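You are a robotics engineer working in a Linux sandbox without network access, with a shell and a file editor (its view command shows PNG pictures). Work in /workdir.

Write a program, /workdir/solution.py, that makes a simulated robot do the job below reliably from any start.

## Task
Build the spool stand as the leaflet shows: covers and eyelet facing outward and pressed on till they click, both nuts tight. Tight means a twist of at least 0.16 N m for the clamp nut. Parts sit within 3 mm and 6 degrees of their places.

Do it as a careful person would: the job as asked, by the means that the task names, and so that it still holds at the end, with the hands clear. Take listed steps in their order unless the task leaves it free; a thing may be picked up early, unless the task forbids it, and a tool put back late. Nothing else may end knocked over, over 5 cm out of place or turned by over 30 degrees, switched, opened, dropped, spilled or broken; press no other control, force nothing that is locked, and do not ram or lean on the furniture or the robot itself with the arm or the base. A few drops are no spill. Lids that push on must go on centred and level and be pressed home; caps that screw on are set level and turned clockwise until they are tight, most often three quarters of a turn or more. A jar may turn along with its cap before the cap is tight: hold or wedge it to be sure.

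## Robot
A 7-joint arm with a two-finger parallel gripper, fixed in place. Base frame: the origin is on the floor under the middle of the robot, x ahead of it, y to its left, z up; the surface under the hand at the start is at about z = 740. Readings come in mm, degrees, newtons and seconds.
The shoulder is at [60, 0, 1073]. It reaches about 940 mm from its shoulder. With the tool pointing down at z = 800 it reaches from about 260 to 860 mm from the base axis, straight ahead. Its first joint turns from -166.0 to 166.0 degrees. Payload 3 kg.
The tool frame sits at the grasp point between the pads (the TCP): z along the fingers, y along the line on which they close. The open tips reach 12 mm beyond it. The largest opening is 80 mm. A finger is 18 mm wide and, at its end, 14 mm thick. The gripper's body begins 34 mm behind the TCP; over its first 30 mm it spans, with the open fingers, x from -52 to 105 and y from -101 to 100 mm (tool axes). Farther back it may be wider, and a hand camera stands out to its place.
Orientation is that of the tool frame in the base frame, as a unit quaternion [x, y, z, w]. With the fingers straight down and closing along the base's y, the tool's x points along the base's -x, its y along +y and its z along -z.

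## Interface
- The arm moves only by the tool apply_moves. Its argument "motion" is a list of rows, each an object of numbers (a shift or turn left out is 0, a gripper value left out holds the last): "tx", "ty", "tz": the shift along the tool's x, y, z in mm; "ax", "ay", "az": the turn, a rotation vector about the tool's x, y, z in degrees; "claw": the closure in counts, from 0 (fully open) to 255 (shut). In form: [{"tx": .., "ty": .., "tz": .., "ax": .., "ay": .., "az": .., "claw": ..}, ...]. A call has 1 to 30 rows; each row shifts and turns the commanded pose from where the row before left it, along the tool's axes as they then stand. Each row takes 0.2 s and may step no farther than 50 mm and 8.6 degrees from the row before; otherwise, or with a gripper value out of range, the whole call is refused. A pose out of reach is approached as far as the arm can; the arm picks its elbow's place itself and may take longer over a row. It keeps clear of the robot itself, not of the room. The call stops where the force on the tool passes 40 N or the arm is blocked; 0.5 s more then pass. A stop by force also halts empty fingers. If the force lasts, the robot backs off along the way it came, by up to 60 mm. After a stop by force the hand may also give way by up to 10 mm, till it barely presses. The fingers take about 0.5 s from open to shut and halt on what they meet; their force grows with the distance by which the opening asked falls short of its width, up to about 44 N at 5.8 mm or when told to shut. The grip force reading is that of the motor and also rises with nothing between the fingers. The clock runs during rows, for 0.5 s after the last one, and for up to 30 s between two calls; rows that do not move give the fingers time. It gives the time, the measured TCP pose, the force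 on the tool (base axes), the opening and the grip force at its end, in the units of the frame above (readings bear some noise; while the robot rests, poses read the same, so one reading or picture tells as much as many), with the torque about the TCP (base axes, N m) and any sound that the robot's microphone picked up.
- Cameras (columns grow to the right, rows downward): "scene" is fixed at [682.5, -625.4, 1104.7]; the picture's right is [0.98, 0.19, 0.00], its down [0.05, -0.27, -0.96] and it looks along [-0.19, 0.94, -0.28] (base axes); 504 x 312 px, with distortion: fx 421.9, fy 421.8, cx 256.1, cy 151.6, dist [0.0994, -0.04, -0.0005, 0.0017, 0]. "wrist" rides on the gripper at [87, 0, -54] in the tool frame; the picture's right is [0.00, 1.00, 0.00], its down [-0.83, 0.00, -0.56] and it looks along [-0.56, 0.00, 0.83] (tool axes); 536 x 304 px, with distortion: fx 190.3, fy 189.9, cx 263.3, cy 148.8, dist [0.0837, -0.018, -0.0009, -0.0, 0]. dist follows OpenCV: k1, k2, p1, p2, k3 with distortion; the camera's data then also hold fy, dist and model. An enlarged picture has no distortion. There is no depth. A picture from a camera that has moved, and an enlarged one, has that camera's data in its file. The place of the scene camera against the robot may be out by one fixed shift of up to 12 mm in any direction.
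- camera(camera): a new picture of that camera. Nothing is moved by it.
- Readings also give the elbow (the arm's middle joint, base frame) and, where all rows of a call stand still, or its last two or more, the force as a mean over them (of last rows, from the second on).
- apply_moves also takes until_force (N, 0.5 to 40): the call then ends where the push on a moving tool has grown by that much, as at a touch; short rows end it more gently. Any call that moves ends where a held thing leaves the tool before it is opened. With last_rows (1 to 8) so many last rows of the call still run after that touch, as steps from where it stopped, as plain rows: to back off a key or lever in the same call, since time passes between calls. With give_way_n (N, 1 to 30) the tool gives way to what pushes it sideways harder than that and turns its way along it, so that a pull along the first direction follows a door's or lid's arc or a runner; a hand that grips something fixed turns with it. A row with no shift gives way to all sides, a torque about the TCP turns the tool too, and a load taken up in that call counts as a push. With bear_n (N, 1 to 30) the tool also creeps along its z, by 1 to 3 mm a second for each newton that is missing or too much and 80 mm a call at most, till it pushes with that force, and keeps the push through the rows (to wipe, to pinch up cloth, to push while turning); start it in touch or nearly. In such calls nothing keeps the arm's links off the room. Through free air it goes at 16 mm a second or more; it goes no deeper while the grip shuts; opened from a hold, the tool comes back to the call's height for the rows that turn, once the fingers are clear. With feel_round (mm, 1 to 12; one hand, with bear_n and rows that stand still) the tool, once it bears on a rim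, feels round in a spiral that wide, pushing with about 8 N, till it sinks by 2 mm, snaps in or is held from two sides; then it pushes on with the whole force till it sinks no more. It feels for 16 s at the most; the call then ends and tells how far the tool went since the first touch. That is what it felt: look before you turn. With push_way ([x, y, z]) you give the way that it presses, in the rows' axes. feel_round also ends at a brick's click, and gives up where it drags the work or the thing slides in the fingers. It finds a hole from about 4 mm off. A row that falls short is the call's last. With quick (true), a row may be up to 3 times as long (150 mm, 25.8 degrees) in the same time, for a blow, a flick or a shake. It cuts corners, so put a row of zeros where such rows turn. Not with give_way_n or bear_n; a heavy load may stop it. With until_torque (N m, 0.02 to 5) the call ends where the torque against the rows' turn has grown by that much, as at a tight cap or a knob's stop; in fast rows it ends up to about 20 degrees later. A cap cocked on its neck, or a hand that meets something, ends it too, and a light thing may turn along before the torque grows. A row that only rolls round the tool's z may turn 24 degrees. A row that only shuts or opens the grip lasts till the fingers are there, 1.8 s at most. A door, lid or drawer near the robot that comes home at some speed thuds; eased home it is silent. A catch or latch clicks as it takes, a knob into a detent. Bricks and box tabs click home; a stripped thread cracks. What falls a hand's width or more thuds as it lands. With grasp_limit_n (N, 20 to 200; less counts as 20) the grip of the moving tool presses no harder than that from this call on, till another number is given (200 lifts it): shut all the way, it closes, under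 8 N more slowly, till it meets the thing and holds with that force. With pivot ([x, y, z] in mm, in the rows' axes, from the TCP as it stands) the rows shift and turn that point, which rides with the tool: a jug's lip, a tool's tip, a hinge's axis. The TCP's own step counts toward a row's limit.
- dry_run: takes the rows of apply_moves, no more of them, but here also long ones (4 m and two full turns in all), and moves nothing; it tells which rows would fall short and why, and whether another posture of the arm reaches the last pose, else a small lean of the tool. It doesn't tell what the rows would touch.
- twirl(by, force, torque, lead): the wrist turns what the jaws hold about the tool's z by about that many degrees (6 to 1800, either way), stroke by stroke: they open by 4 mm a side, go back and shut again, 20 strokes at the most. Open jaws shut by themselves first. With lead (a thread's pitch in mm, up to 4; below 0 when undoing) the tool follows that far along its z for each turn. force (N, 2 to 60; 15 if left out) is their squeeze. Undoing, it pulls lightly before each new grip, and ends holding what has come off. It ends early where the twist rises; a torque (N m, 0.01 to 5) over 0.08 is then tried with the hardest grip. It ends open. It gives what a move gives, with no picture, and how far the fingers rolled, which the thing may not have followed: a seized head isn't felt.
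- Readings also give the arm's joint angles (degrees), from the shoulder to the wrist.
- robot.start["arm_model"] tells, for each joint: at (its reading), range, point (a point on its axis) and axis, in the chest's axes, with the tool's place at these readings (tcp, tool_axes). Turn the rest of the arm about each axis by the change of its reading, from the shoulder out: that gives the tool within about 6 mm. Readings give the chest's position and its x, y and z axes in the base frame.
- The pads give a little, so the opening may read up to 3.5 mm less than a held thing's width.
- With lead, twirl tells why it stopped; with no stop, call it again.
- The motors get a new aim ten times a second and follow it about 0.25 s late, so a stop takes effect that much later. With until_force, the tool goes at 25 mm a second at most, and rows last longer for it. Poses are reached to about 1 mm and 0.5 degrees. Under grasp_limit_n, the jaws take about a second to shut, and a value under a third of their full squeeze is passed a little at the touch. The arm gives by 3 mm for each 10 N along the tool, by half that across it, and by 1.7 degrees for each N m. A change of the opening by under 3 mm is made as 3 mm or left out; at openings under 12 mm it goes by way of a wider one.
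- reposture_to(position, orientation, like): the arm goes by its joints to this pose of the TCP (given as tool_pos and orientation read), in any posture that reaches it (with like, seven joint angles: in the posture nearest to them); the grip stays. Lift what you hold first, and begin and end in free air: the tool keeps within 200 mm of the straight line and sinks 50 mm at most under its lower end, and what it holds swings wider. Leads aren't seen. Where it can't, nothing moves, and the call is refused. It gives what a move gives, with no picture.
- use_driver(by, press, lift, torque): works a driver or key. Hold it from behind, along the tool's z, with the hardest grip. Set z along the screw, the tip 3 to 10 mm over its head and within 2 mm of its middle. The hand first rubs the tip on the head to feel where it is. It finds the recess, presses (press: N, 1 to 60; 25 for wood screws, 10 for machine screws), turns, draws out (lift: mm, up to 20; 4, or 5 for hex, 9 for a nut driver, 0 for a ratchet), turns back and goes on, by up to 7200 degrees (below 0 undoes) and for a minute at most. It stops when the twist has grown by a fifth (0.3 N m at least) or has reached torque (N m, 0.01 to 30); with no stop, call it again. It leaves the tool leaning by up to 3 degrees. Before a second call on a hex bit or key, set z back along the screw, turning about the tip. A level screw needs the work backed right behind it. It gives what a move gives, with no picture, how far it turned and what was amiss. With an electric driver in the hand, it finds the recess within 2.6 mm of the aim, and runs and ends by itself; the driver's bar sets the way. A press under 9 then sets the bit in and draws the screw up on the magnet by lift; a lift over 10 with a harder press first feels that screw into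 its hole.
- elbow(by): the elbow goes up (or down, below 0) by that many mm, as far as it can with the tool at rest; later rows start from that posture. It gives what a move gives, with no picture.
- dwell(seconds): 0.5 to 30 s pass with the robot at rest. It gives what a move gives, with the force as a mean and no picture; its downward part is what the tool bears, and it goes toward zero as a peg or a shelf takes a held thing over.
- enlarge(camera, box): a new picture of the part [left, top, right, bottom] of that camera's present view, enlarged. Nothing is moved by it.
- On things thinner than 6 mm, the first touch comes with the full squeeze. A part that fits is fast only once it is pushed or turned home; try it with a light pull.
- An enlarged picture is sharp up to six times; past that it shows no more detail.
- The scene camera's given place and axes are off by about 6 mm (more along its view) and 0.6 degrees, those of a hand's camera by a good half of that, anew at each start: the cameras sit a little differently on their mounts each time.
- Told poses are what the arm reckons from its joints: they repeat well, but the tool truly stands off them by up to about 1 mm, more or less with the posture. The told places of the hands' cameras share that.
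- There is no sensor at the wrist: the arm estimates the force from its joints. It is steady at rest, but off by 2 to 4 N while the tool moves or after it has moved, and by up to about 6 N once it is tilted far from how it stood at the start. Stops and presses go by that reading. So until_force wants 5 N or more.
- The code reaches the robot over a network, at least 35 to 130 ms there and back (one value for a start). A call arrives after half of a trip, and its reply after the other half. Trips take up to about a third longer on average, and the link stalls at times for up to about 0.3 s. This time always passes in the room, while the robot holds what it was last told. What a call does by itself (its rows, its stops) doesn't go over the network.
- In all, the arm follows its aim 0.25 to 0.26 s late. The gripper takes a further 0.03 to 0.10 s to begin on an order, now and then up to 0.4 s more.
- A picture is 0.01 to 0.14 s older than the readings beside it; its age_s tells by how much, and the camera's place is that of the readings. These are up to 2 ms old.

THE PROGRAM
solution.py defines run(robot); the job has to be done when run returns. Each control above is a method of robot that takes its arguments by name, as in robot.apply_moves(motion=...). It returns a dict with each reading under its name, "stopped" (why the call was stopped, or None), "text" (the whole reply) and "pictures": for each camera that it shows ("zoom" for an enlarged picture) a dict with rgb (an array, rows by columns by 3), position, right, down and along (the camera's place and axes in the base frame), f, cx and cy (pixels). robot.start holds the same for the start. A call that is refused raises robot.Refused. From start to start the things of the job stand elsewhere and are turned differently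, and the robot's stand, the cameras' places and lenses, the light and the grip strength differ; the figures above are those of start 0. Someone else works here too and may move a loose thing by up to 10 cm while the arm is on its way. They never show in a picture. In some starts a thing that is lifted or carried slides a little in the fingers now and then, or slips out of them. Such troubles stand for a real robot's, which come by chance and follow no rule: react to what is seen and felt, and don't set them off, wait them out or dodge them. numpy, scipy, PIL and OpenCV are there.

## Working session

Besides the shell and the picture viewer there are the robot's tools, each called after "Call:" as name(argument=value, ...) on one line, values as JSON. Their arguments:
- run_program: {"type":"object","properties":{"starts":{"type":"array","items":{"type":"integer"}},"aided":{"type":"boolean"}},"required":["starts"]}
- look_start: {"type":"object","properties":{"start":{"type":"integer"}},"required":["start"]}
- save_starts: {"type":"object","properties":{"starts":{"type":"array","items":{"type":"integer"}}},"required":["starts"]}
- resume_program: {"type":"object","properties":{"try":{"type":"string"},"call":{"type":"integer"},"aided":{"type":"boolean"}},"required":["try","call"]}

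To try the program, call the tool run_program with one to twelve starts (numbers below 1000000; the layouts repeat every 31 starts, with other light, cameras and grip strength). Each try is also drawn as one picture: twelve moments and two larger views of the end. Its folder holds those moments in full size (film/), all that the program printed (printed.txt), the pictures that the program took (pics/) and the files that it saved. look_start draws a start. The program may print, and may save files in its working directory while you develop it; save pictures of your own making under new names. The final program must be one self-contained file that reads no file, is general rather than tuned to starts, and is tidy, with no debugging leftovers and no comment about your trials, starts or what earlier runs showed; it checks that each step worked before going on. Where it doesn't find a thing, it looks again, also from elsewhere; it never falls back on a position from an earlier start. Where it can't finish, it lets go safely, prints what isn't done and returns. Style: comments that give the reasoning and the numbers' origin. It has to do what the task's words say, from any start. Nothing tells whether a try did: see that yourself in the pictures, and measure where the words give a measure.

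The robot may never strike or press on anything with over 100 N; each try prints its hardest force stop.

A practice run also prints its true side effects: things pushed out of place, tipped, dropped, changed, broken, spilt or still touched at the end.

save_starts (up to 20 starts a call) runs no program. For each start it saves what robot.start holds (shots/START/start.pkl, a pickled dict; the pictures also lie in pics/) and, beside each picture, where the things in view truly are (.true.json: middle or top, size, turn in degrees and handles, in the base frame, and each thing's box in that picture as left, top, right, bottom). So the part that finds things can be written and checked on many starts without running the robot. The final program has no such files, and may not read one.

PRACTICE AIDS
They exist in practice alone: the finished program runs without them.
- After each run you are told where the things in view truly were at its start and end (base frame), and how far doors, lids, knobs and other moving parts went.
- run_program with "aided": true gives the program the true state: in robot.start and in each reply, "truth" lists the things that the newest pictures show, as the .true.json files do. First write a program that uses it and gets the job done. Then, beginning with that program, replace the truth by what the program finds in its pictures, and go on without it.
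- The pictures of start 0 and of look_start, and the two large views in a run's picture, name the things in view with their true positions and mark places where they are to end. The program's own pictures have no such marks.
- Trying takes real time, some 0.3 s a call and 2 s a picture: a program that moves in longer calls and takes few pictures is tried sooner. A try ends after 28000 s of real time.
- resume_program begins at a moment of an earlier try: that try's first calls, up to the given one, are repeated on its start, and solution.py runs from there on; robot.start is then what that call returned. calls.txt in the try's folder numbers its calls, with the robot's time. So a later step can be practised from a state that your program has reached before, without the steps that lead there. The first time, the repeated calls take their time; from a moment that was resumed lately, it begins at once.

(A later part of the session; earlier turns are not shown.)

Call:
run_program(starts=[32,37,39,40,41,42,43,44,45,46], aided=true)

```text
start 32: the program ran to its end; ended at 1794 s after 1437 calls; force stops 0; side effects: none; picture: runs/038_start32/film.png
truly, at the start (base frame, mm): spool stand base middle [532.0, 293.0, 767.0], turned 54.0 degrees; roller rail middle [428.0, 590.0, 756.0], turned 61.0 degrees; roller bearing middle [354.0, 367.0, 755.0], turned -45.0 degrees; roller bearing middle [315.0, 406.0, 755.0], turned -45.0 degrees; roller rail middle [801.0, 153.0, 757.0], turned -12.0 degrees; roller bearing middle [613.0, 116.0, 755.0], turned -47.0 degrees; roller bearing middle [651.0, 76.0, 755.0], turned -47.0 degrees; clamp bar middle [630.0, 8.0, 758.0], turned -47.0 degrees; filament guide middle [241.0, 395.0, 753.0],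 turned 88.0 degrees; rail cover middle [341.0, 480.0, 760.0], turned -45.0 degrees; clamp nut middle [162.0, 440.0, 754.0], turned 7.0 degrees; rail cover middle [726.0, 98.0, 760.0], turned -47.0 degrees; clamp nut middle [708.0, 3.0, 754.0], turned 103.0 degrees; guide eyelet middle [340.0, 326.0, 756.0], turned 12.0 degrees; stand clamp board middle [711.0, 85.0, 748.0], turned -47.0 degrees; stand rail board middle [326.0, 466.0, 748.0], turned -45.0 degrees
truly, at the end (base frame, mm): spool stand base middle [532.0, 293.0, 767.0], turned 54.0 degrees; roller rail middle [427.0, 589.0, 756.0], turned 61.0 degrees; roller bearing middle [353.0, 365.0, 755.0], turned -46.0 degrees; roller bearing middle [314.0, 405.0, 755.0], turned -46.0 degrees; roller rail middle [801.0, 152.0, 757.0], turned -12.0 degrees; roller bearing middle [613.0, 115.0, 755.0], turned -47.0 degrees; roller bearing middle [651.0, 75.0, 755.0], turned -47.0 degrees; clamp bar middle [630.0, 7.0, 758.0], turned -47.0 degrees; filament guide middle [599.0, 245.0, 777.0], turned 54.0 degrees; rail cover middle [339.0, 479.0, 760.0], turned -46.0 degrees; clamp nut middle [161.0, 440.0, 754.0], turned 7.0 degrees; rail cover middle [726.0, 98.0, 760.0], turned -47.0 degrees; clamp nut middle [708.0, 3.0, 754.0], turned 103.0 degrees; guide eyelet middle [712.0, 257.0, 755.0], turned -97.0 degrees; stand clamp board middle [711.0, 83.0, 748.0], turned -47.0 degrees; spool stand leaflet middle [742.0, 518.0, 873.0], turned -39.0 degrees
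done 11

start 37: the program ran to its end; ended at 1506 s after 1707 calls; force stops 0; side effects: none; picture: runs/038_start37/film.png
truly, at the start (base frame, mm): spool stand base middle [633.0, 393.0, 767.0], turned -131.0 degrees; roller rail middle [495.0, 629.0, 757.0], turned -44.0 degrees; roller bearing middle [458.0, 461.0, 755.0], turned -44.0 degrees; roller bearing middle [419.0, 499.0, 755.0], turned -44.0 degrees; roller rail middle [894.0, 263.0, 757.0], turned -48.0 degrees; roller bearing middle [725.0, 230.0, 755.0], turned -48.0 degrees; roller bearing middle [762.0, 189.0, 755.0], turned -48.0 degrees; clamp bar middle [740.0, 122.0, 758.0], turned -48.0 degrees; filament guide middle [342.0, 520.0, 753.0], turned -7.0 degrees; rail cover middle [442.0, 574.0, 760.0], turned -44.0 degrees; clamp nut middle [505.0, 508.0, 754.0], turned -92.0 degrees; rail cover middle [837.0, 211.0, 760.0], turned -48.0 degrees; clamp nut middle [833.0, 48.0, 754.0], turned -117.0 degrees; guide eyelet middle [399.0, 540.0, 756.0], turned 25.0 degrees; stand rail board middle [428.0, 559.0, 748.0], turned -44.0 degrees
truly, at the end (base frame, mm): spool stand base middle [633.0, 393.0, 767.0], turned -131.0 degrees; roller rail middle [495.0, 629.0, 757.0], turned -44.0 degrees; roller bearing middle [458.0, 461.0, 755.0], turned -44.0 degrees; roller bearing middle [419.0, 499.0, 755.0], turned -44.0 degrees; roller rail middle [894.0, 263.0, 757.0], turned -48.0 degrees; roller bearing middle [725.0, 230.0, 755.0], turned -48.0 degrees; roller bearing middle [762.0, 190.0, 755.0], turned -48.0 degrees; clamp bar middle [740.0, 122.0, 758.0], turned -48.0 degrees; filament guide middle [571.0, 447.0, 777.0], turned -130.0 degrees; rail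 cover middle [442.0, 574.0, 760.0], turned -44.0 degrees; clamp nut middle [505.0, 509.0, 754.0], turned -92.0 degrees; rail cover middle [837.0, 211.0, 760.0], turned -48.0 degrees; clamp nut middle [833.0, 48.0, 754.0], turned -117.0 degrees; stand clamp board middle [822.0, 198.0, 748.0], turned -48.0 degrees; spool stand leaflet middle [836.0, 601.0, 873.0], turned -39.0 degrees
failed Setback('gave up')

start 39: the program ran to its end; ended at 1592 s after 1198 calls; force stops 0; side effects: none; picture: runs/038_start39/film.png
truly, at the start (base frame, mm): spool stand base middle [474.0, 293.0, 767.0], turned 127.0 degrees; roller rail middle [392.0, 644.0, 754.0], turned 85.0 degrees; roller bearing middle [306.0, 401.0, 755.0], turned -49.0 degrees; roller bearing middle [270.0, 443.0, 755.0], turned -49.0 degrees; roller rail middle [727.0, 184.0, 757.0], turned -43.0 degrees; roller bearing middle [560.0, 138.0, 755.0], turned -43.0 degrees; roller bearing middle [601.0, 100.0, 755.0], turned -43.0 degrees; clamp bar middle [584.0, 31.0, 758.0], turned -43.0 degrees; filament guide middle [199.0, 442.0, 753.0], turned 178.0 degrees; rail cover middle [301.0, 515.0, 760.0], turned -49.0 degrees; clamp nut middle [245.0, 476.0, 754.0], turned 175.0 degrees; rail cover middle [674.0, 128.0, 760.0], turned -43.0 degrees; clamp nut middle [722.0, 23.0, 754.0], turned -120.0 degrees; guide eyelet middle [219.0, 375.0, 756.0], turned 5.0 degrees; stand clamp board middle [660.0, 113.0, 748.0], turned -43.0 degrees
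truly, at the end (base frame, mm): spool stand base middle [470.0, 301.0, 767.0], turned 127.0 degrees; roller rail middle [392.0, 644.0, 754.0], turned 85.0 degrees; roller bearing middle [306.0, 401.0, 755.0], turned -49.0 degrees; roller bearing middle [270.0, 443.0, 755.0], turned -49.0 degrees; roller rail middle [727.0, 184.0, 757.0], turned -43.0 degrees; roller bearing middle [560.0, 138.0, 755.0], turned -43.0 degrees; roller bearing middle [601.0, 100.0, 755.0], turned -43.0 degrees; clamp bar middle [584.0, 31.0, 758.0], turned -43.0 degrees; filament guide middle [536.0, 349.0, 777.0], turned 126.0 degrees; rail cover middle [301.0, 515.0, 760.0], turned -49.0 degrees; clamp nut middle [245.0, 476.0, 754.0], turned 175.0 degrees; rail cover middle [674.0, 128.0, 760.0], turned -43.0 degrees; clamp nut middle [722.0, 23.0, 754.0], turned -120.0 degrees; guide eyelet middle [621.0, 491.0, 747.0], turned -156.0 degrees; spool stand leaflet middle [713.0, 550.0, 873.0], turned -51.0 degrees; stand clamp board middle [660.0, 113.0, 748.0], turned -43.0 degrees
done 11

start 40: the program ran to its end; ended at 1350 s after 1094 calls; force stops 0; side effects: none; picture: runs/038_start40/film.png
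truly, at the start (base frame, mm): spool stand base middle [615.0, 302.0, 767.0], turned -30.0 degrees; roller rail middle [475.0, 545.0, 757.0], turned -42.0 degrees; roller bearing middle [443.0, 375.0, 755.0], turned -42.0 degrees; roller bearing middle [402.0, 412.0, 755.0], turned -42.0 degrees; roller rail middle [907.0, 165.0, 757.0], turned -61.0 degrees; roller bearing middle [712.0, 149.0, 755.0], turned -52.0 degrees; roller bearing middle [745.0, 105.0, 755.0], turned -52.0 degrees; clamp bar middle [718.0, 40.0, 758.0], turned -52.0 degrees; filament guide middle [491.0, 427.0, 753.0], turned -23.0 degrees; rail cover middle [423.0, 488.0, 760.0], turned -42.0 degrees; clamp nut middle [362.0, 439.0, 754.0], turned -21.0 degrees; rail cover middle [822.0, 121.0, 760.0], turned -52.0 degrees; clamp nut middle [888.0, 23.0, 754.0], turned 69.0 degrees; guide eyelet middle [366.0, 371.0, 756.0], turned -28.0 degrees; stand rail board middle [409.0, 473.0, 748.0], turned -42.0 degrees; teal t-shirt middle [282.0, 744.0, 784.0], its own corners (two of the hem, then the upper outer ends) [[354.0, 683.0, 743.0], [261.0, 738.0, 742.0], [430.0, 778.0, 752.0], [289.0, 653.0, 741.0]], the middle of its top edge [227.0, 845.0, 745.0], 12% lying open
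truly, at the end (base frame, mm): spool stand base middle [615.0, 302.0, 767.0], turned -30.0 degrees; roller rail middle [475.0, 545.0, 757.0], turned -42.0 degrees; roller bearing middle [443.0, 375.0, 755.0], turned -42.0 degrees; roller bearing middle [402.0, 412.0, 755.0], turned -42.0 degrees; roller rail middle [907.0, 165.0, 757.0], turned -61.0 degrees; roller bearing middle [712.0, 149.0, 755.0], turned -52.0 degrees; roller bearing middle [745.0, 105.0, 755.0], turned -52.0 degrees; clamp bar middle [718.0, 40.0, 758.0], turned -52.0 degrees; filament guide middle [574.0, 231.0, 777.0], turned -30.0 degrees; rail cover middle [423.0, 488.0, 760.0], turned -42.0 degrees; clamp nut middle [362.0, 439.0, 754.0], turned -21.0 degrees; rail cover middle [822.0, 121.0, 760.0], turned -52.0 degrees; clamp nut middle [888.0, 23.0, 754.0], turned 69.0 degrees; guide eyelet middle [750.0, 271.0, 747.0], turned 15.0 degrees; stand clamp board middle [806.0, 108.0, 748.0], turned -52.0 degrees; spool stand leaflet middle [826.0, 552.0, 873.0], turned -51.0 degrees
done 11

start 41: the program ran to its end; ended at 2021 s after 1501 calls; force stops 0; side effects: none; picture: runs/038_start41/film.png
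truly, at the start (base frame, mm): spool stand base middle [573.0, 336.0, 767.0], turned -129.0 degrees; roller rail middle [400.0, 534.0, 757.0], turned -45.0 degrees; roller bearing middle [359.0, 366.0, 755.0], turned -45.0 degrees; roller bearing middle [320.0, 405.0, 755.0], turned -45.0 degrees; roller rail middle [782.0, 145.0, 757.0], turned -43.0 degrees; roller bearing middle [616.0, 99.0, 755.0], turned -43.0 degrees; roller bearing middle [656.0, 62.0, 755.0], turned -43.0 degrees; clamp bar middle [639.0, -8.0, 758.0], turned -43.0 degrees; filament guide middle [247.0, 391.0, 753.0], turned 45.0 degrees; rail cover middle [345.0, 480.0, 760.0], turned -45.0 degrees; clamp nut middle [274.0, 451.0, 754.0], turned -45.0 degrees; rail cover middle [730.0, 89.0, 760.0], turned -43.0 degrees; clamp nut middle [740.0, 14.0, 754.0], turned 172.0 degrees; guide eyelet middle [243.0, 348.0, 756.0], turned 43.0 degrees
truly, at the end (base frame, mm): spool stand base middle [574.0, 336.0, 767.0], turned -129.0 degrees; roller rail middle [400.0, 534.0, 757.0], turned -45.0 degrees; roller bearing middle [359.0, 367.0, 755.0], turned -45.0 degrees; roller bearing middle [321.0, 405.0, 755.0], turned -45.0 degrees; roller rail middle [782.0, 145.0, 757.0], turned -43.0 degrees; roller bearing middle [616.0, 99.0, 755.0], turned -43.0 degrees; roller bearing middle [656.0, 62.0, 755.0], turned -43.0 degrees; clamp bar middle [639.0, -7.0, 758.0], turned -43.0 degrees; filament guide middle [509.0, 387.0, 777.0], turned -128.0 degrees; rail cover middle [345.0, 480.0, 760.0], turned -45.0 degrees; clamp nut middle [275.0, 451.0, 754.0], turned -45.0 degrees; rail cover middle [730.0, 89.0, 760.0], turned -43.0 degrees; clamp nut middle [740.0, 14.0, 754.0], turned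 172.0 degrees; guide eyelet middle [650.0, 237.0, 747.0], turned -135.0 degrees; stand clamp board middle [716.0, 74.0, 748.0], turned -43.0 degrees; spool stand leaflet middle [729.0, 533.0, 873.0], turned -47.0 degrees
done 11

start 42: the program ran to its end; ended at 1189 s after 1356 calls; force stops 0; side effects: stand eyelet on the floor; picture: runs/038_start42/film.png
truly, at the start (base frame, mm): spool stand base middle [549.0, 438.0, 767.0], turned -37.0 degrees; roller rail middle [393.0, 715.0, 757.0], turned 174.0 degrees; roller bearing middle [321.0, 503.0, 755.0], turned -52.0 degrees; roller bearing middle [287.0, 546.0, 755.0], turned -52.0 degrees; roller rail middle [764.0, 285.0, 757.0], turned -41.0 degrees; roller bearing middle [600.0, 232.0, 755.0], turned -41.0 degrees; roller bearing middle [642.0, 196.0, 755.0], turned -41.0 degrees; clamp bar middle [628.0, 126.0, 758.0], turned -41.0 degrees; filament guide middle [252.0, 498.0, 753.0], turned 76.0 degrees; rail cover middle [320.0, 617.0, 760.0], turned -52.0 degrees; clamp nut middle [375.0, 519.0, 754.0], turned -143.0 degrees; rail cover middle [714.0, 227.0, 760.0], turned -41.0 degrees; clamp nut middle [755.0, 144.0, 754.0], turned 164.0 degrees; guide eyelet middle [276.0, 592.0, 756.0], turned -56.0 degrees; stand rail board middle [305.0, 605.0, 748.0], turned -52.0 degrees
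truly, at the end (base frame, mm): spool stand base middle [549.0, 438.0, 767.0], turned -37.0 degrees; roller rail middle [393.0, 715.0, 757.0], turned 174.0 degrees; roller bearing middle [321.0, 503.0, 755.0], turned -52.0 degrees; roller bearing middle [287.0, 546.0, 755.0], turned -52.0 degrees; roller rail middle [764.0, 285.0, 757.0], turned -40.0 degrees; roller bearing middle [600.0, 232.0, 755.0], turned -40.0 degrees; roller bearing middle [642.0, 196.0, 755.0], turned -40.0 degrees; clamp bar middle [628.0, 126.0, 758.0], turned -40.0 degrees; filament guide middle [499.0, 372.0, 777.0], turned -37.0 degrees; rail cover middle [321.0, 617.0, 760.0], turned -52.0 degrees; clamp nut middle [375.0, 519.0, 754.0], turned -143.0 degrees; rail cover middle [714.0, 227.0, 760.0], turned -40.0 degrees; clamp nut middle [755.0, 144.0, 754.0], turned 164.0 degrees; stand rail board middle [305.0, 605.0, 748.0], turned -52.0 degrees; teal t-shirt middle [176.0, 850.0, 784.0], its own corners (two of the hem, then the upper outer ends) [[248.0, 789.0, 743.0], [155.0, 844.0, 742.0], [324.0, 884.0, 752.0], [183.0, 759.0, 741.0]], the middle of its top edge [121.0, 951.0, 745.0], 12% lying open
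failed Setback('gave up')

start 43: the program ran to its end; ended at 1090 s after 1093 calls; force stops 0; side effects: stand eyelet on the floor; picture: runs/038_start43/film.png
truly, at the start (base frame, mm): spool stand base middle [573.0, 331.0, 767.0], turned -41.0 degrees; roller rail middle [463.0, 638.0, 749.0], turned -54.0 degrees; roller bearing middle [372.0, 387.0, 755.0], turned -51.0 degrees; roller bearing middle [338.0, 430.0, 755.0], turned -51.0 degrees; roller rail middle [810.0, 185.0, 757.0], turned -39.0 degrees; roller bearing middle [648.0, 126.0, 755.0], turned -39.0 degrees; roller bearing middle [691.0, 92.0, 755.0], turned -39.0 degrees; clamp bar middle [680.0, 22.0, 758.0], turned -39.0 degrees; filament guide middle [278.0, 378.0, 753.0], turned 124.0 degrees; rail cover middle [371.0, 501.0, 760.0], turned -51.0 degrees; clamp nut middle [287.0, 467.0, 754.0], turned 50.0 degrees; rail cover middle [762.0, 125.0, 760.0], turned -39.0 degrees; clamp nut middle [806.0, 47.0, 754.0], turned -41.0 degrees; guide eyelet middle [428.0, 428.0, 756.0], turned 52.0 degrees; stand clamp board middle [750.0, 109.0, 748.0], turned -39.0 degrees
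truly, at the end (base frame, mm): spool stand base middle [573.0, 331.0, 767.0], turned -41.0 degrees; roller rail middle [463.0, 638.0, 749.0], turned -54.0 degrees; roller bearing middle [372.0, 387.0, 755.0], turned -51.0 degrees; roller bearing middle [338.0, 430.0, 755.0], turned -51.0 degrees; roller rail middle [810.0, 185.0, 757.0], turned -38.0 degrees; roller bearing middle [648.0, 126.0, 755.0], turned -38.0 degrees; roller bearing middle [691.0, 92.0, 755.0], turned -38.0 degrees; clamp bar middle [680.0, 22.0, 758.0], turned -38.0 degrees; filament guide middle [520.0, 268.0, 777.0], turned -41.0 degrees; rail cover middle [371.0, 502.0, 760.0], turned -51.0 degrees; clamp nut middle [286.0, 467.0, 754.0], turned 50.0 degrees; rail cover middle [762.0, 125.0, 760.0], turned -38.0 degrees; clamp nut middle [806.0, 47.0, 754.0], turned -41.0 degrees; stand clamp board middle [750.0, 109.0, 748.0], turned -38.0 degrees
failed Setback('gave up')

start 44: the program ran to its end; ended at 955 s after 1168 calls; force stops 0; side effects: stand eyelet on the floor; picture: runs/038_start44/film.png
truly, at the start (base frame, mm): spool stand base middle [596.0, 391.0, 767.0], turned -46.0 degrees; roller rail middle [474.0, 638.0, 757.0], turned -175.0 degrees; roller bearing middle [430.0, 437.0, 755.0], turned -45.0 degrees; roller bearing middle [391.0, 476.0, 755.0], turned -45.0 degrees; roller rail middle [861.0, 229.0, 757.0], turned -70.0 degrees; roller bearing middle [656.0, 171.0, 755.0], turned -49.0 degrees; roller bearing middle [692.0, 130.0, 755.0], turned -49.0 degrees; clamp bar middle [668.0, 63.0, 758.0], turned -49.0 degrees; filament guide middle [346.0, 435.0, 753.0], turned -22.0 degrees; rail cover middle [416.0, 550.0, 760.0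], turned -45.0 degrees; clamp nut middle [257.0, 472.0, 754.0], turned -138.0 degrees; rail cover middle [768.0, 149.0, 760.0], turned -49.0 degrees; clamp nut middle [776.0, 10.0, 754.0], turned -2.0 degrees; guide eyelet middle [586.0, 542.0, 756.0], turned -139.0 degrees
truly, at the end (base frame, mm): spool stand base middle [596.0, 391.0, 767.0], turned -46.0 degrees; roller rail middle [474.0, 638.0, 757.0], turned -175.0 degrees; roller bearing middle [430.0, 437.0, 755.0], turned -45.0 degrees; roller bearing middle [391.0, 476.0, 755.0], turned -45.0 degrees; roller rail middle [861.0, 229.0, 757.0], turned -70.0 degrees; roller bearing middle [656.0, 171.0, 755.0], turned -49.0 degrees; roller bearing middle [692.0, 130.0, 755.0], turned -49.0 degrees; clamp bar middle [668.0, 63.0, 758.0], turned -49.0 degrees; filament guide middle [537.0, 334.0, 777.0], turned -47.0 degrees; rail cover middle [416.0, 550.0, 760.0], turned -45.0 degrees; clamp nut middle [257.0, 472.0, 754.0], turned -138.0 degrees; rail cover middle [768.0, 149.0, 760.0], turned -49.0 degrees; clamp nut middle [776.0, 10.0, 754.0], turned -2.0 degrees; stand clamp board middle [752.0, 136.0, 748.0], turned -49.0 degrees
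failed Setback('gave up')

start 45: the program ran to its end; ended at 1004 s after 1170 calls; force stops 0; side effects: stand eyelet on the floor; picture: runs/038_start45/film.png
truly, at the start (base frame, mm): spool stand base middle [578.0, 468.0, 767.0], turned -52.0 degrees; roller rail middle [438.0, 762.0, 757.0], turned -179.0 degrees; roller bearing middle [392.0, 538.0, 755.0], turned -45.0 degrees; roller bearing middle [353.0, 576.0, 755.0], turned -45.0 degrees; roller rail middle [792.0, 307.0, 757.0], turned -46.0 degrees; roller bearing middle [624.0, 270.0, 755.0], turned -46.0 degrees; roller bearing middle [662.0, 230.0, 755.0], turned -46.0 degrees; clamp bar middle [642.0, 162.0, 758.0], turned -46.0 degrees; filament guide middle [437.0, 582.0, 753.0], turned -47.0 degrees; rail cover middle [378.0, 651.0, 760.0], turned -45.0 degrees; clamp nut middle [211.0, 586.0, 754.0], turned 39.0 degrees; rail cover middle [737.0, 254.0, 760.0], turned -46.0 degrees; clamp nut middle [815.0, 200.0, 754.0], turned 24.0 degrees; guide eyelet middle [373.0, 502.0, 756.0], turned -94.0 degrees; stand clamp board middle [723.0, 240.0, 748.0], turned -46.0 degrees; stand rail board middle [364.0, 637.0, 748.0], turned -45.0 degrees
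truly, at the end (base frame, mm): spool stand base middle [578.0, 468.0, 767.0], turned -52.0 degrees; roller rail middle [438.0, 762.0, 757.0], turned -179.0 degrees; roller bearing middle [392.0, 538.0, 755.0], turned -45.0 degrees; roller bearing middle [353.0, 576.0, 755.0], turned -45.0 degrees; roller rail middle [792.0, 307.0, 757.0], turned -46.0 degrees; roller bearing middle [624.0, 270.0, 755.0], turned -46.0 degrees; roller bearing middle [663.0, 230.0, 755.0], turned -46.0 degrees; clamp bar middle [642.0, 162.0, 758.0], turned -46.0 degrees; filament guide middle [513.0, 417.0, 777.0], turned -52.0 degrees; rail cover middle [378.0, 651.0, 760.0], turned -45.0 degrees; clamp nut middle [211.0, 586.0, 754.0], turned 39.0 degrees; rail cover middle [737.0, 254.0, 760.0], turned -46.0 degrees; clamp nut middle [815.0, 200.0, 754.0], turned 24.0 degrees; stand rail board middle [364.0, 637.0, 748.0], turned -45.0 degrees; teal t-shirt middle [211.0, 885.0, 784.0], its own corners (two of the hem, then the upper outer ends) [[283.0, 825.0, 743.0], [190.0, 880.0, 742.0], [359.0, 920.0, 752.0], [218.0, 794.0, 741.0]], the middle of its top edge [156.0, 986.0, 745.0], 12% lying open
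failed Setback('gave up')

start 46: the program ran to its end; ended at 1325 s after 1024 calls; force stops 0; side effects: none; picture: runs/038_start46/film.png
truly, at the start (base frame, mm): spool stand base middle [569.0, 315.0, 767.0], turned 134.0 degrees; roller rail middle [438.0, 594.0, 757.0], turned 173.0 degrees; roller bearing middle [402.0, 403.0, 755.0], turned -45.0 degrees; roller bearing middle [363.0, 442.0, 755.0], turned -45.0 degrees; roller rail middle [887.0, 243.0, 755.0], turned 179.0 degrees; roller bearing middle [667.0, 155.0, 755.0], turned -41.0 degrees; roller bearing middle [709.0, 119.0, 755.0], turned -41.0 degrees; clamp bar middle [694.0, 49.0, 758.0], turned -41.0 degrees; filament guide middle [264.0, 412.0, 753.0], turned 161.0 degrees; rail cover middle [387.0, 516.0, 760.0], turned -45.0 degrees; clamp nut middle [207.0, 458.0, 754.0], turned 76.0 degrees; rail cover middle [781.0, 148.0, 760.0], turned -41.0 degrees; clamp nut middle [750.0, 90.0, 754.0], turned 152.0 degrees; guide eyelet middle [464.0, 440.0, 756.0], turned 85.0 degrees; stand rail board middle [373.0, 502.0, 748.0], turned -45.0 degrees
truly, at the end (base frame, mm): spool stand base middle [570.0, 315.0, 767.0], turned 134.0 degrees; roller rail middle [438.0, 594.0, 757.0], turned 174.0 degrees; roller bearing middle [403.0, 403.0, 755.0], turned -44.0 degrees; roller bearing middle [363.0, 442.0, 755.0], turned -44.0 degrees; roller rail middle [887.0, 243.0, 755.0], turned 179.0 degrees; roller bearing middle [667.0, 155.0, 755.0], turned -41.0 degrees; roller bearing middle [709.0, 119.0, 755.0], turned -41.0 degrees; clamp bar middle [694.0, 49.0, 758.0], turned -41.0 degrees; filament guide middle [629.0, 372.0, 777.0], turned 134.0 degrees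; rail cover middle [388.0, 516.0, 760.0], turned -44.0 degrees; clamp nut middle [207.0, 458.0, 754.0], turned 76.0 degrees; rail cover middle [781.0, 148.0, 760.0], turned -41.0 degrees; clamp nut middle [750.0, 90.0, 754.0], turned 152.0 degrees; guide eyelet middle [678.0, 416.0, 747.0], turned -83.0 degrees; spool stand leaflet middle [767.0, 556.0, 873.0], turned -46.0 degrees; stand clamp board middle [768.0, 133.0, 748.0], turned -41.0 degrees
done 11
```

```bash
cd /workdir/runs; python3 - <<'EOF'
import glob,re,collections,numpy as np
S=collections.defaultdict(list)
for d in sorted(glob.glob('038_start*')):
    ev=[]
    for l in open(d+'/log.txt'):
        w=l.split()
        if ' TRIAL ' in l:
            m=re.findall(r'\[([^\]]*)\] (\d+) (\d+)\)',l)
            S[int(w[3])].append((w[4]=='True',int(m[0][2]),float(m[0][0].split()[0]),float(m[-1][0].split()[0]) if len(m)==3 else np.nan)); ev.append('ok' if w[4]=='True' else 'FELL')
            if w[4]!='True': print(d,' '.join(w[1:])[:150])
        elif ' RIM ' in l: ev.append('rim('+' '.join(w[4:])+')')
        elif 'DROP' in l: ev.append('DROP'+w[1])
        elif 'SETBACK' in l: ev.append('!'+'_'.join(w[3:])[4:22])
        elif ' plan ' in l and w[4]=='inf': ev.append('inf')
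    print(d,' '.join(k for k,_ in __import__('itertools').groupby(ev))[:420])
for v in sorted(S):
    a=np.array(S[v],float); print(v,len(a),'fell',int((a[:,0]==0).sum()),'tilt',dict(collections.Counter(a[:,1].astype(int).tolist())),'d before',np.percentile(a[:,2],[10,50,90,100]),'after',np.nanpercentile(a[a[:,0]==1,3],[10,50,90,100]))
EOF
```

```text
038_start32 #252 TRIAL 2 False [0 0] 0.0 3.2 -5.6 load [0.2 -0.8 -0.8] [10.7 -0.2 17.0] 89 90) [24.3 70.3 -29.0] 90 90) [24.3 70.3 -29.0] 90 90)
038_start32 #680 TRIAL 1 False [-0.1 0.2] 0.2 3.4 -4.7 load [0 -0.4 0.1] [9.3 -0.0 17.0] 87 87) [53.4 23.1 -30.0] 90 90) [53.4 23.1 -30.0] 90 90)
038_start32 #783 TRIAL 2 False [0 0] -0.5 3.1 -5.8 load [-0.1 0.1 -0.1] [9.3 -0.0 17.0] 87 89) [30.5 -23.9 -30.0] 90 90) [30.5 -23.9 -30.0] 90 90)
038_start32 #971 TRIAL 2 False [-0.3 0] -0.5 1.0 -5.5 load [-0.2 -0.9 -1.1] [9.3 -0.0 17.0] 88 90) [57.1 19.6 -30.0] 90 90) [57.1 19.6 -30.0] 90 90)
038_start32 #1063 TRIAL 0 False [0.2 0.2] -0.1 2.6 -3.7 load [-0.1 0 -0.2] [9.3 -0.0 17.0] 87 87) [33.5 32.1 -30.0] 90 90) [33.5 32.1 -30.0] 90 90)
038_start32 #1352 TRIAL 2 False [-0.1 0.1] -0.8 3.3 -5.3 load [0 0.1 -0.3] [10.1 0.6 17.0] 87 88) [118.2 -7.0 -22.0] 90 90) [118.2 -7.0 -22.0] 90 90)
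038_start32 rim([0.2 -0.2] 2.0 3.1) !eyelet_didn't_go_i ok FELL inf rim([0.1 0.1] 1.7 3.5) !eyelet_didn't_go_i !arm_fell_short !guide_isn't_in_its rim([-0.2 -0.1] 2.7 3.5) !eyelet_didn't_go_i ok !eyelet_has_slid_in FELL inf FELL ok !eyelet_has_slid_in FELL inf FELL inf rim([-0.3 -0.3] 1.8 3.9) !eyelet_didn't_go_i ok !arm_fell_short DROP#1266 FELL ok DROP#1437
038_start37 #279 TRIAL 2 False [0.2 0] -0.6 3.0 -5.8 load [-0.2 -0.7 -0.6] [9.3 0.8 17.0] 87 88) [38.5 -7.9 -30.0] 68 90) [38.5 -7.9 -30.0] 68 90)
038_start37 ok !eyelet_has_slid_in FELL inf !yelet_in_sight inf !yelet_in_sight inf !fingers_missed_the inf !yelet_in_sight inf !yelet_in_sight inf !yelet_in_sight
038_start39 #237 TRIAL 2 False [0.2 0.2] -0.1 2.9 -5.2 load [0 -0.2 -0.1] [9.9 0.6 17.0] 87 89) [122.2 -33.2 -29.0] 180 90) [122.2 -33.2 -29.0] 180 90)
038_start39 #457 TRIAL 2 False [0.2 -0.3] -0.3 1.7 -5.3 load [0.5 0.9 -0.1] [9.3 -0.2 17.0] 88 89) [31.0 23.2 -30.0] 90 90) [31.0 23.2 -30.0] 90 90)
038_start39 #622 TRIAL 2 False [0.1 0] -0.7 2.4 -5.6 load [-0.8 -0.2 -0.1] [9.9 0.6 16.0] 89 90) [116.0 -66.8 -30.0] 90 90) [116.0 -66.8 -30.0] 90 90)
038_start39 #696 TRIAL 0 False [0 -0.2] -0.5 2.8 -3.9 load [0.1 -0.1 -0.2] [9.3 -0.2 17.0] 88 88) [143.4 66.2 -30.0] 90 90) [143.4 66.2 -30.0] 90 90)
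038_start39 #800 TRIAL 1 False [-0.2 -0.2] -0.6 3.0 -4.8 load [0 0.1 -0.1] [9.3 -0.2 17.0] 87 88) [151.5 -16.2 -30.0] 90 90) [151.5 -16.2 -30.0] 90 90)
038_start39 #1119 TRIAL 0 False [0.1 0.3] -0.5 1.9 -3.7 load [1.7 -0.5 0.6] [11.5 -0.6 17.0] 89 85) [145.5 -64.0 -30.0] 90 90) [145.5 -64.0 -30.0] 90 90)
038_start39 #1198 TRIAL 1 False [0.2 0.2] 0.4 3.7 -4.9 load [-0.4 0.3 -1.4] [9.9 0.6 17.0] 88 89) [151.9 62.2 -30.0] 90 90) [151.9 62.2 -30.0] 90 90)
038_start39 FELL ok !eyelet_has_slid_in FELL ok FELL inf FELL inf ok DROP#941 inf !eyelet_has_slid_in FELL
038_start40 #266 TRIAL 1 False [0.2 0.2] 0.3 3.6 -4.6 load [0.3 -0.1 -0.9] [8.8 0.0 17.0] 87 88) [51.5 -45.7 -30.0] 90 90) [51.5 -45.7 -30.0] 90 90)
038_start40 #999 TRIAL 2 False [0 -0.1] -0.5 3.1 -5.9 load [0.1 0.2 0.1] [10.5 0.9 16.0] 88 90) [100.6 -18.7 -30.0] 90 90) [100.6 -18.7 -30.0] 90 90)
038_start40 FELL ok !eyelet_has_slid_in ok rim([-0.1 0.2] 2.8 4.3) !eyelet_didn't_go_i rim([0.2 0.1] 2.3 3.9) !eyelet_didn't_go_i ok rim([-0.2 0.1] 2.9 3.2) !eyelet_didn't_go_i ok !eyelet_has_slid_in ok !eyelet_has_slid_in ok DROP#912 FELL ok DROP#1094
038_start41 #240 TRIAL 2 False [0.1 0.2] 0.0 4.1 -5.4 load [-0.4 -0.5 -0.5] [8.5 -0.2 17.0] 87 88) [89.6 8.2 -22.0] 90 90) [89.6 8.2 -22.0] 90 90)
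038_start41 #1322 TRIAL 2 False [0.2 -0.1] -0.4 2.7 -5.8 load [-0.3 0.3 -0.6] [8.5 -0.1 17.0] 87 88) [109.0 -28.1 -22.0] 90 90) [109.0 -28.1 -22.0] 90 90)
038_start41 #1409 TRIAL 0 False [0 -0.2] 0.4 4.0 -3.5 load [-2.2 0.1 -1.3] [7.1 0.0 16.0] 90 86) [91.4 12.8 -22.0] 90 90) [91.4 12.8 -22.0] 90 90)
038_start41 FELL ok !eyelet_has_slid_in rim([0.1 -0.3] 3.0 3.6) !eyelet_didn't_go_i !guide_isn't_in_its rim([-0.2 -0.1] 4.0 3.8) !eyelet_didn't_go_i ok !eyelet_has_slid_in !ped_in_row_8:_the_ rim([0.2 0.3] 3.2 3.1) !eyelet_didn't_go_i rim([-0.2 0.2] 4.9 3.0) !eyelet_didn't_go_i ok !eyelet_has_slid_in ok !eyelet_has_slid_in rim([-0.1 -0.2] 3.6 3.1) !eyelet_didn't_go_i rim([0.1 -0.1] 3.1 4.1) !eyelet_didn't_go_i !eyelet_has_slid_i
038_start42 #190 TRIAL 2 False [0.2 -0.1] -0.3 1.2 -5.9 load [0 0 -0.1] [10.7 0.1 16.0] 88 90) [96.1 -96.5 -29.0] 180 90) [96.1 -96.5 -29.0] 180 90)
038_start42 #357 TRIAL 2 False [-0.1 0.1] -0.0 2.1 -5.8 load [0 -0.2 -0.3] [10.7 0.2 16.0] 90 90) [105.3 -18.3 -30.0] 90 90) [105.3 -18.3 -30.0] 90 90)
038_start42 #439 TRIAL 0 False [0.1 -0.1] -0.4 1.3 -3.6 load [-1.2 0.3 0.5] [9.3 0.4 17.0] 88 88) [140.3 -52.7 -30.0] 90 90) [140.3 -52.7 -30.0] 90 90)
038_start42 #531 TRIAL 1 False [-0.1 -0.1] -1.0 0.7 -4.9 load [0.1 0.1 -0.2] [10.1 1.0 17.0] 88 90) [69.7 -13.1 -30.0] 90 90) [69.7 -13.1 -30.0] 90 90)
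038_start42 #613 TRIAL 2 False [-0.3 0] -0.3 2.1 -5.2 load [0 -0.1 -0.3] [10.7 0.2 17.0] 88 89) [-19.1 903.0 -741.0] 81 90) [-127.1 1054.1 -770.0] 90 90)
038_start42 FELL ok FELL !yelet_in_sight
038_start43 #320 TRIAL 2 False [0.1 -0.1] -0.8 3.5 -5.3 load [0.1 0.1 0] [9.9 -0.1 16.0] 88 90) [-103.4 -192.7 -769.0] 92 90) [-100.7 -194.3 -770.0] 90 90)
038_start43 !ped_in_row_6:_the_ inf FELL !yelet_in_sight
038_start44 #351 TRIAL 2 False [0 0] -0.6 1.7 -5.1 load [0.2 -0.7 -1.3] [10.6 0.3 16.0] 88 90) [115.0 11.1 -30.0] 90 90) [115.0 11.1 -30.0] 90 90)
038_start44 #436 TRIAL 0 False [0.2 0.1] -0.6 1.1 -4.0 load [0.1 0 -0.2] [9.2 0.3 17.0] 88 89) [-12.0 -518.1 -755.0] 90 90) [-220.5 -609.1 -770.0] 90 90)
038_start44 ok !eyelet_has_slid_in FELL !yelet_in_sight
038_start45 #286 TRIAL 1 False [-0.2 0.2] -0.4 1.7 -4.8 load [0 0 -0.2] [9.9 0.4 17.0] 88 89) [142.6 -14.3 -30.0] 90 90) [142.6 -14.3 -30.0] 90 90)
038_start45 #356 TRIAL 2 False [-0.1 0] -0.7 3.1 -5.2 load [0.1 0.1 -0.1] [10.7 -0.3 17.0] 88 90) [113.6 -9.4 -29.0] 4 90) [114.2 -8.6 -29.0] 0 90)
038_start45 #438 TRIAL 0 False [-0.3 -0.1] -0.1 1.6 -4.0 load [-1.1 0.6 -0.6] [9.3 -0.4 17.0] 88 89) [331.2 -26.7 -764.0] 81 90) [373.3 -35.9 -770.0] 90 90)
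038_start45 ok !eyelet_has_slid_in FELL !yelet_in_sight
038_start46 #284 TRIAL 1 False [-0.1 0.3] 0.6 5.1 -4.7 load [0 0 -0.2] [9.2 0.2 17.0] 87 88) [57.4 35.0 -30.0] 90 90) [57.4 35.0 -30.0] 90 90)
038_start46 #338 TRIAL 2 False [-0.3 -0.2] 1.6 4.6 -5.4 load [-0.7 0.2 0.8] [9.9 -0.5 17.0] 87 89) [72.9 -81.4 -30.0] 90 90) [72.9 -81.4 -30.0] 90 90)
038_start46 #434 TRIAL 1 False [0.1 0.1] 0.7 3.9 -5.3 load [-0.1 0 0] [11.3 -0.5 16.0] 90 89) [91.1 -29.4 -30.0] 90 90) [91.1 -29.4 -30.0] 90 90)
038_start46 #512 TRIAL 2 False [0 -0.3] 1.4 3.0 -5.6 load [-0.4 0.1 0.1] [9.2 0.1 17.0] 86 89) None None
038_start46 #681 TRIAL 1 False [-0.1 0] -0.4 2.2 -4.9 load [0 0 -0.1] [9.2 0.1 17.0] 87 88) [97.7 -2.5 -30.0] 90 90) [97.7 -2.5 -30.0] 90 90)
038_start46 #917 TRIAL 1 False [0.1 0] -0.6 1.8 -5.4 load [0 0 -0.2] [9.9 0.9 17.0] 87 89) [118.6 -26.7 -30.0] 90 90) [118.6 -26.7 -30.0] 90 90)
038_start46 #1024 TRIAL 2 False [0.2 0.2] 0.5 3.2 -5.1 load [-0.6 0.3 -0.2] [9.9 -0.5 17.0] 87 88) [64.4 -2.3 -30.0] 90 90) [64.4 -2.3 -30.0] 90 90)
038_start46 ok !eyelet_has_slid_in FELL ok FELL ok !eyelet_has_slid_in FELL ok !eyelet_has_slid_in ok DROP#839 FELL inf FELL
0 26 fell 7 tilt {88: 7, 87: 8, 89: 8, 85: 1, 86: 1, 91: 1} d before [ 7.1  8.5  9.3 11.5] after [8.2 8.5 9.3 9.3]
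1 25 fell 10 tilt {89: 9, 87: 3, 88: 6, 90: 6, 86: 1} d before [ 8.5  9.3  9.9 11.3] after [ 8.5   9.2   9.66 10.7 ]
2 27 fell 20 tilt {90: 11, 89: 10, 88: 6} d before [ 8.92  9.9  10.7  10.7 ] after [ 8.92  9.3   9.8  10.1 ]
```

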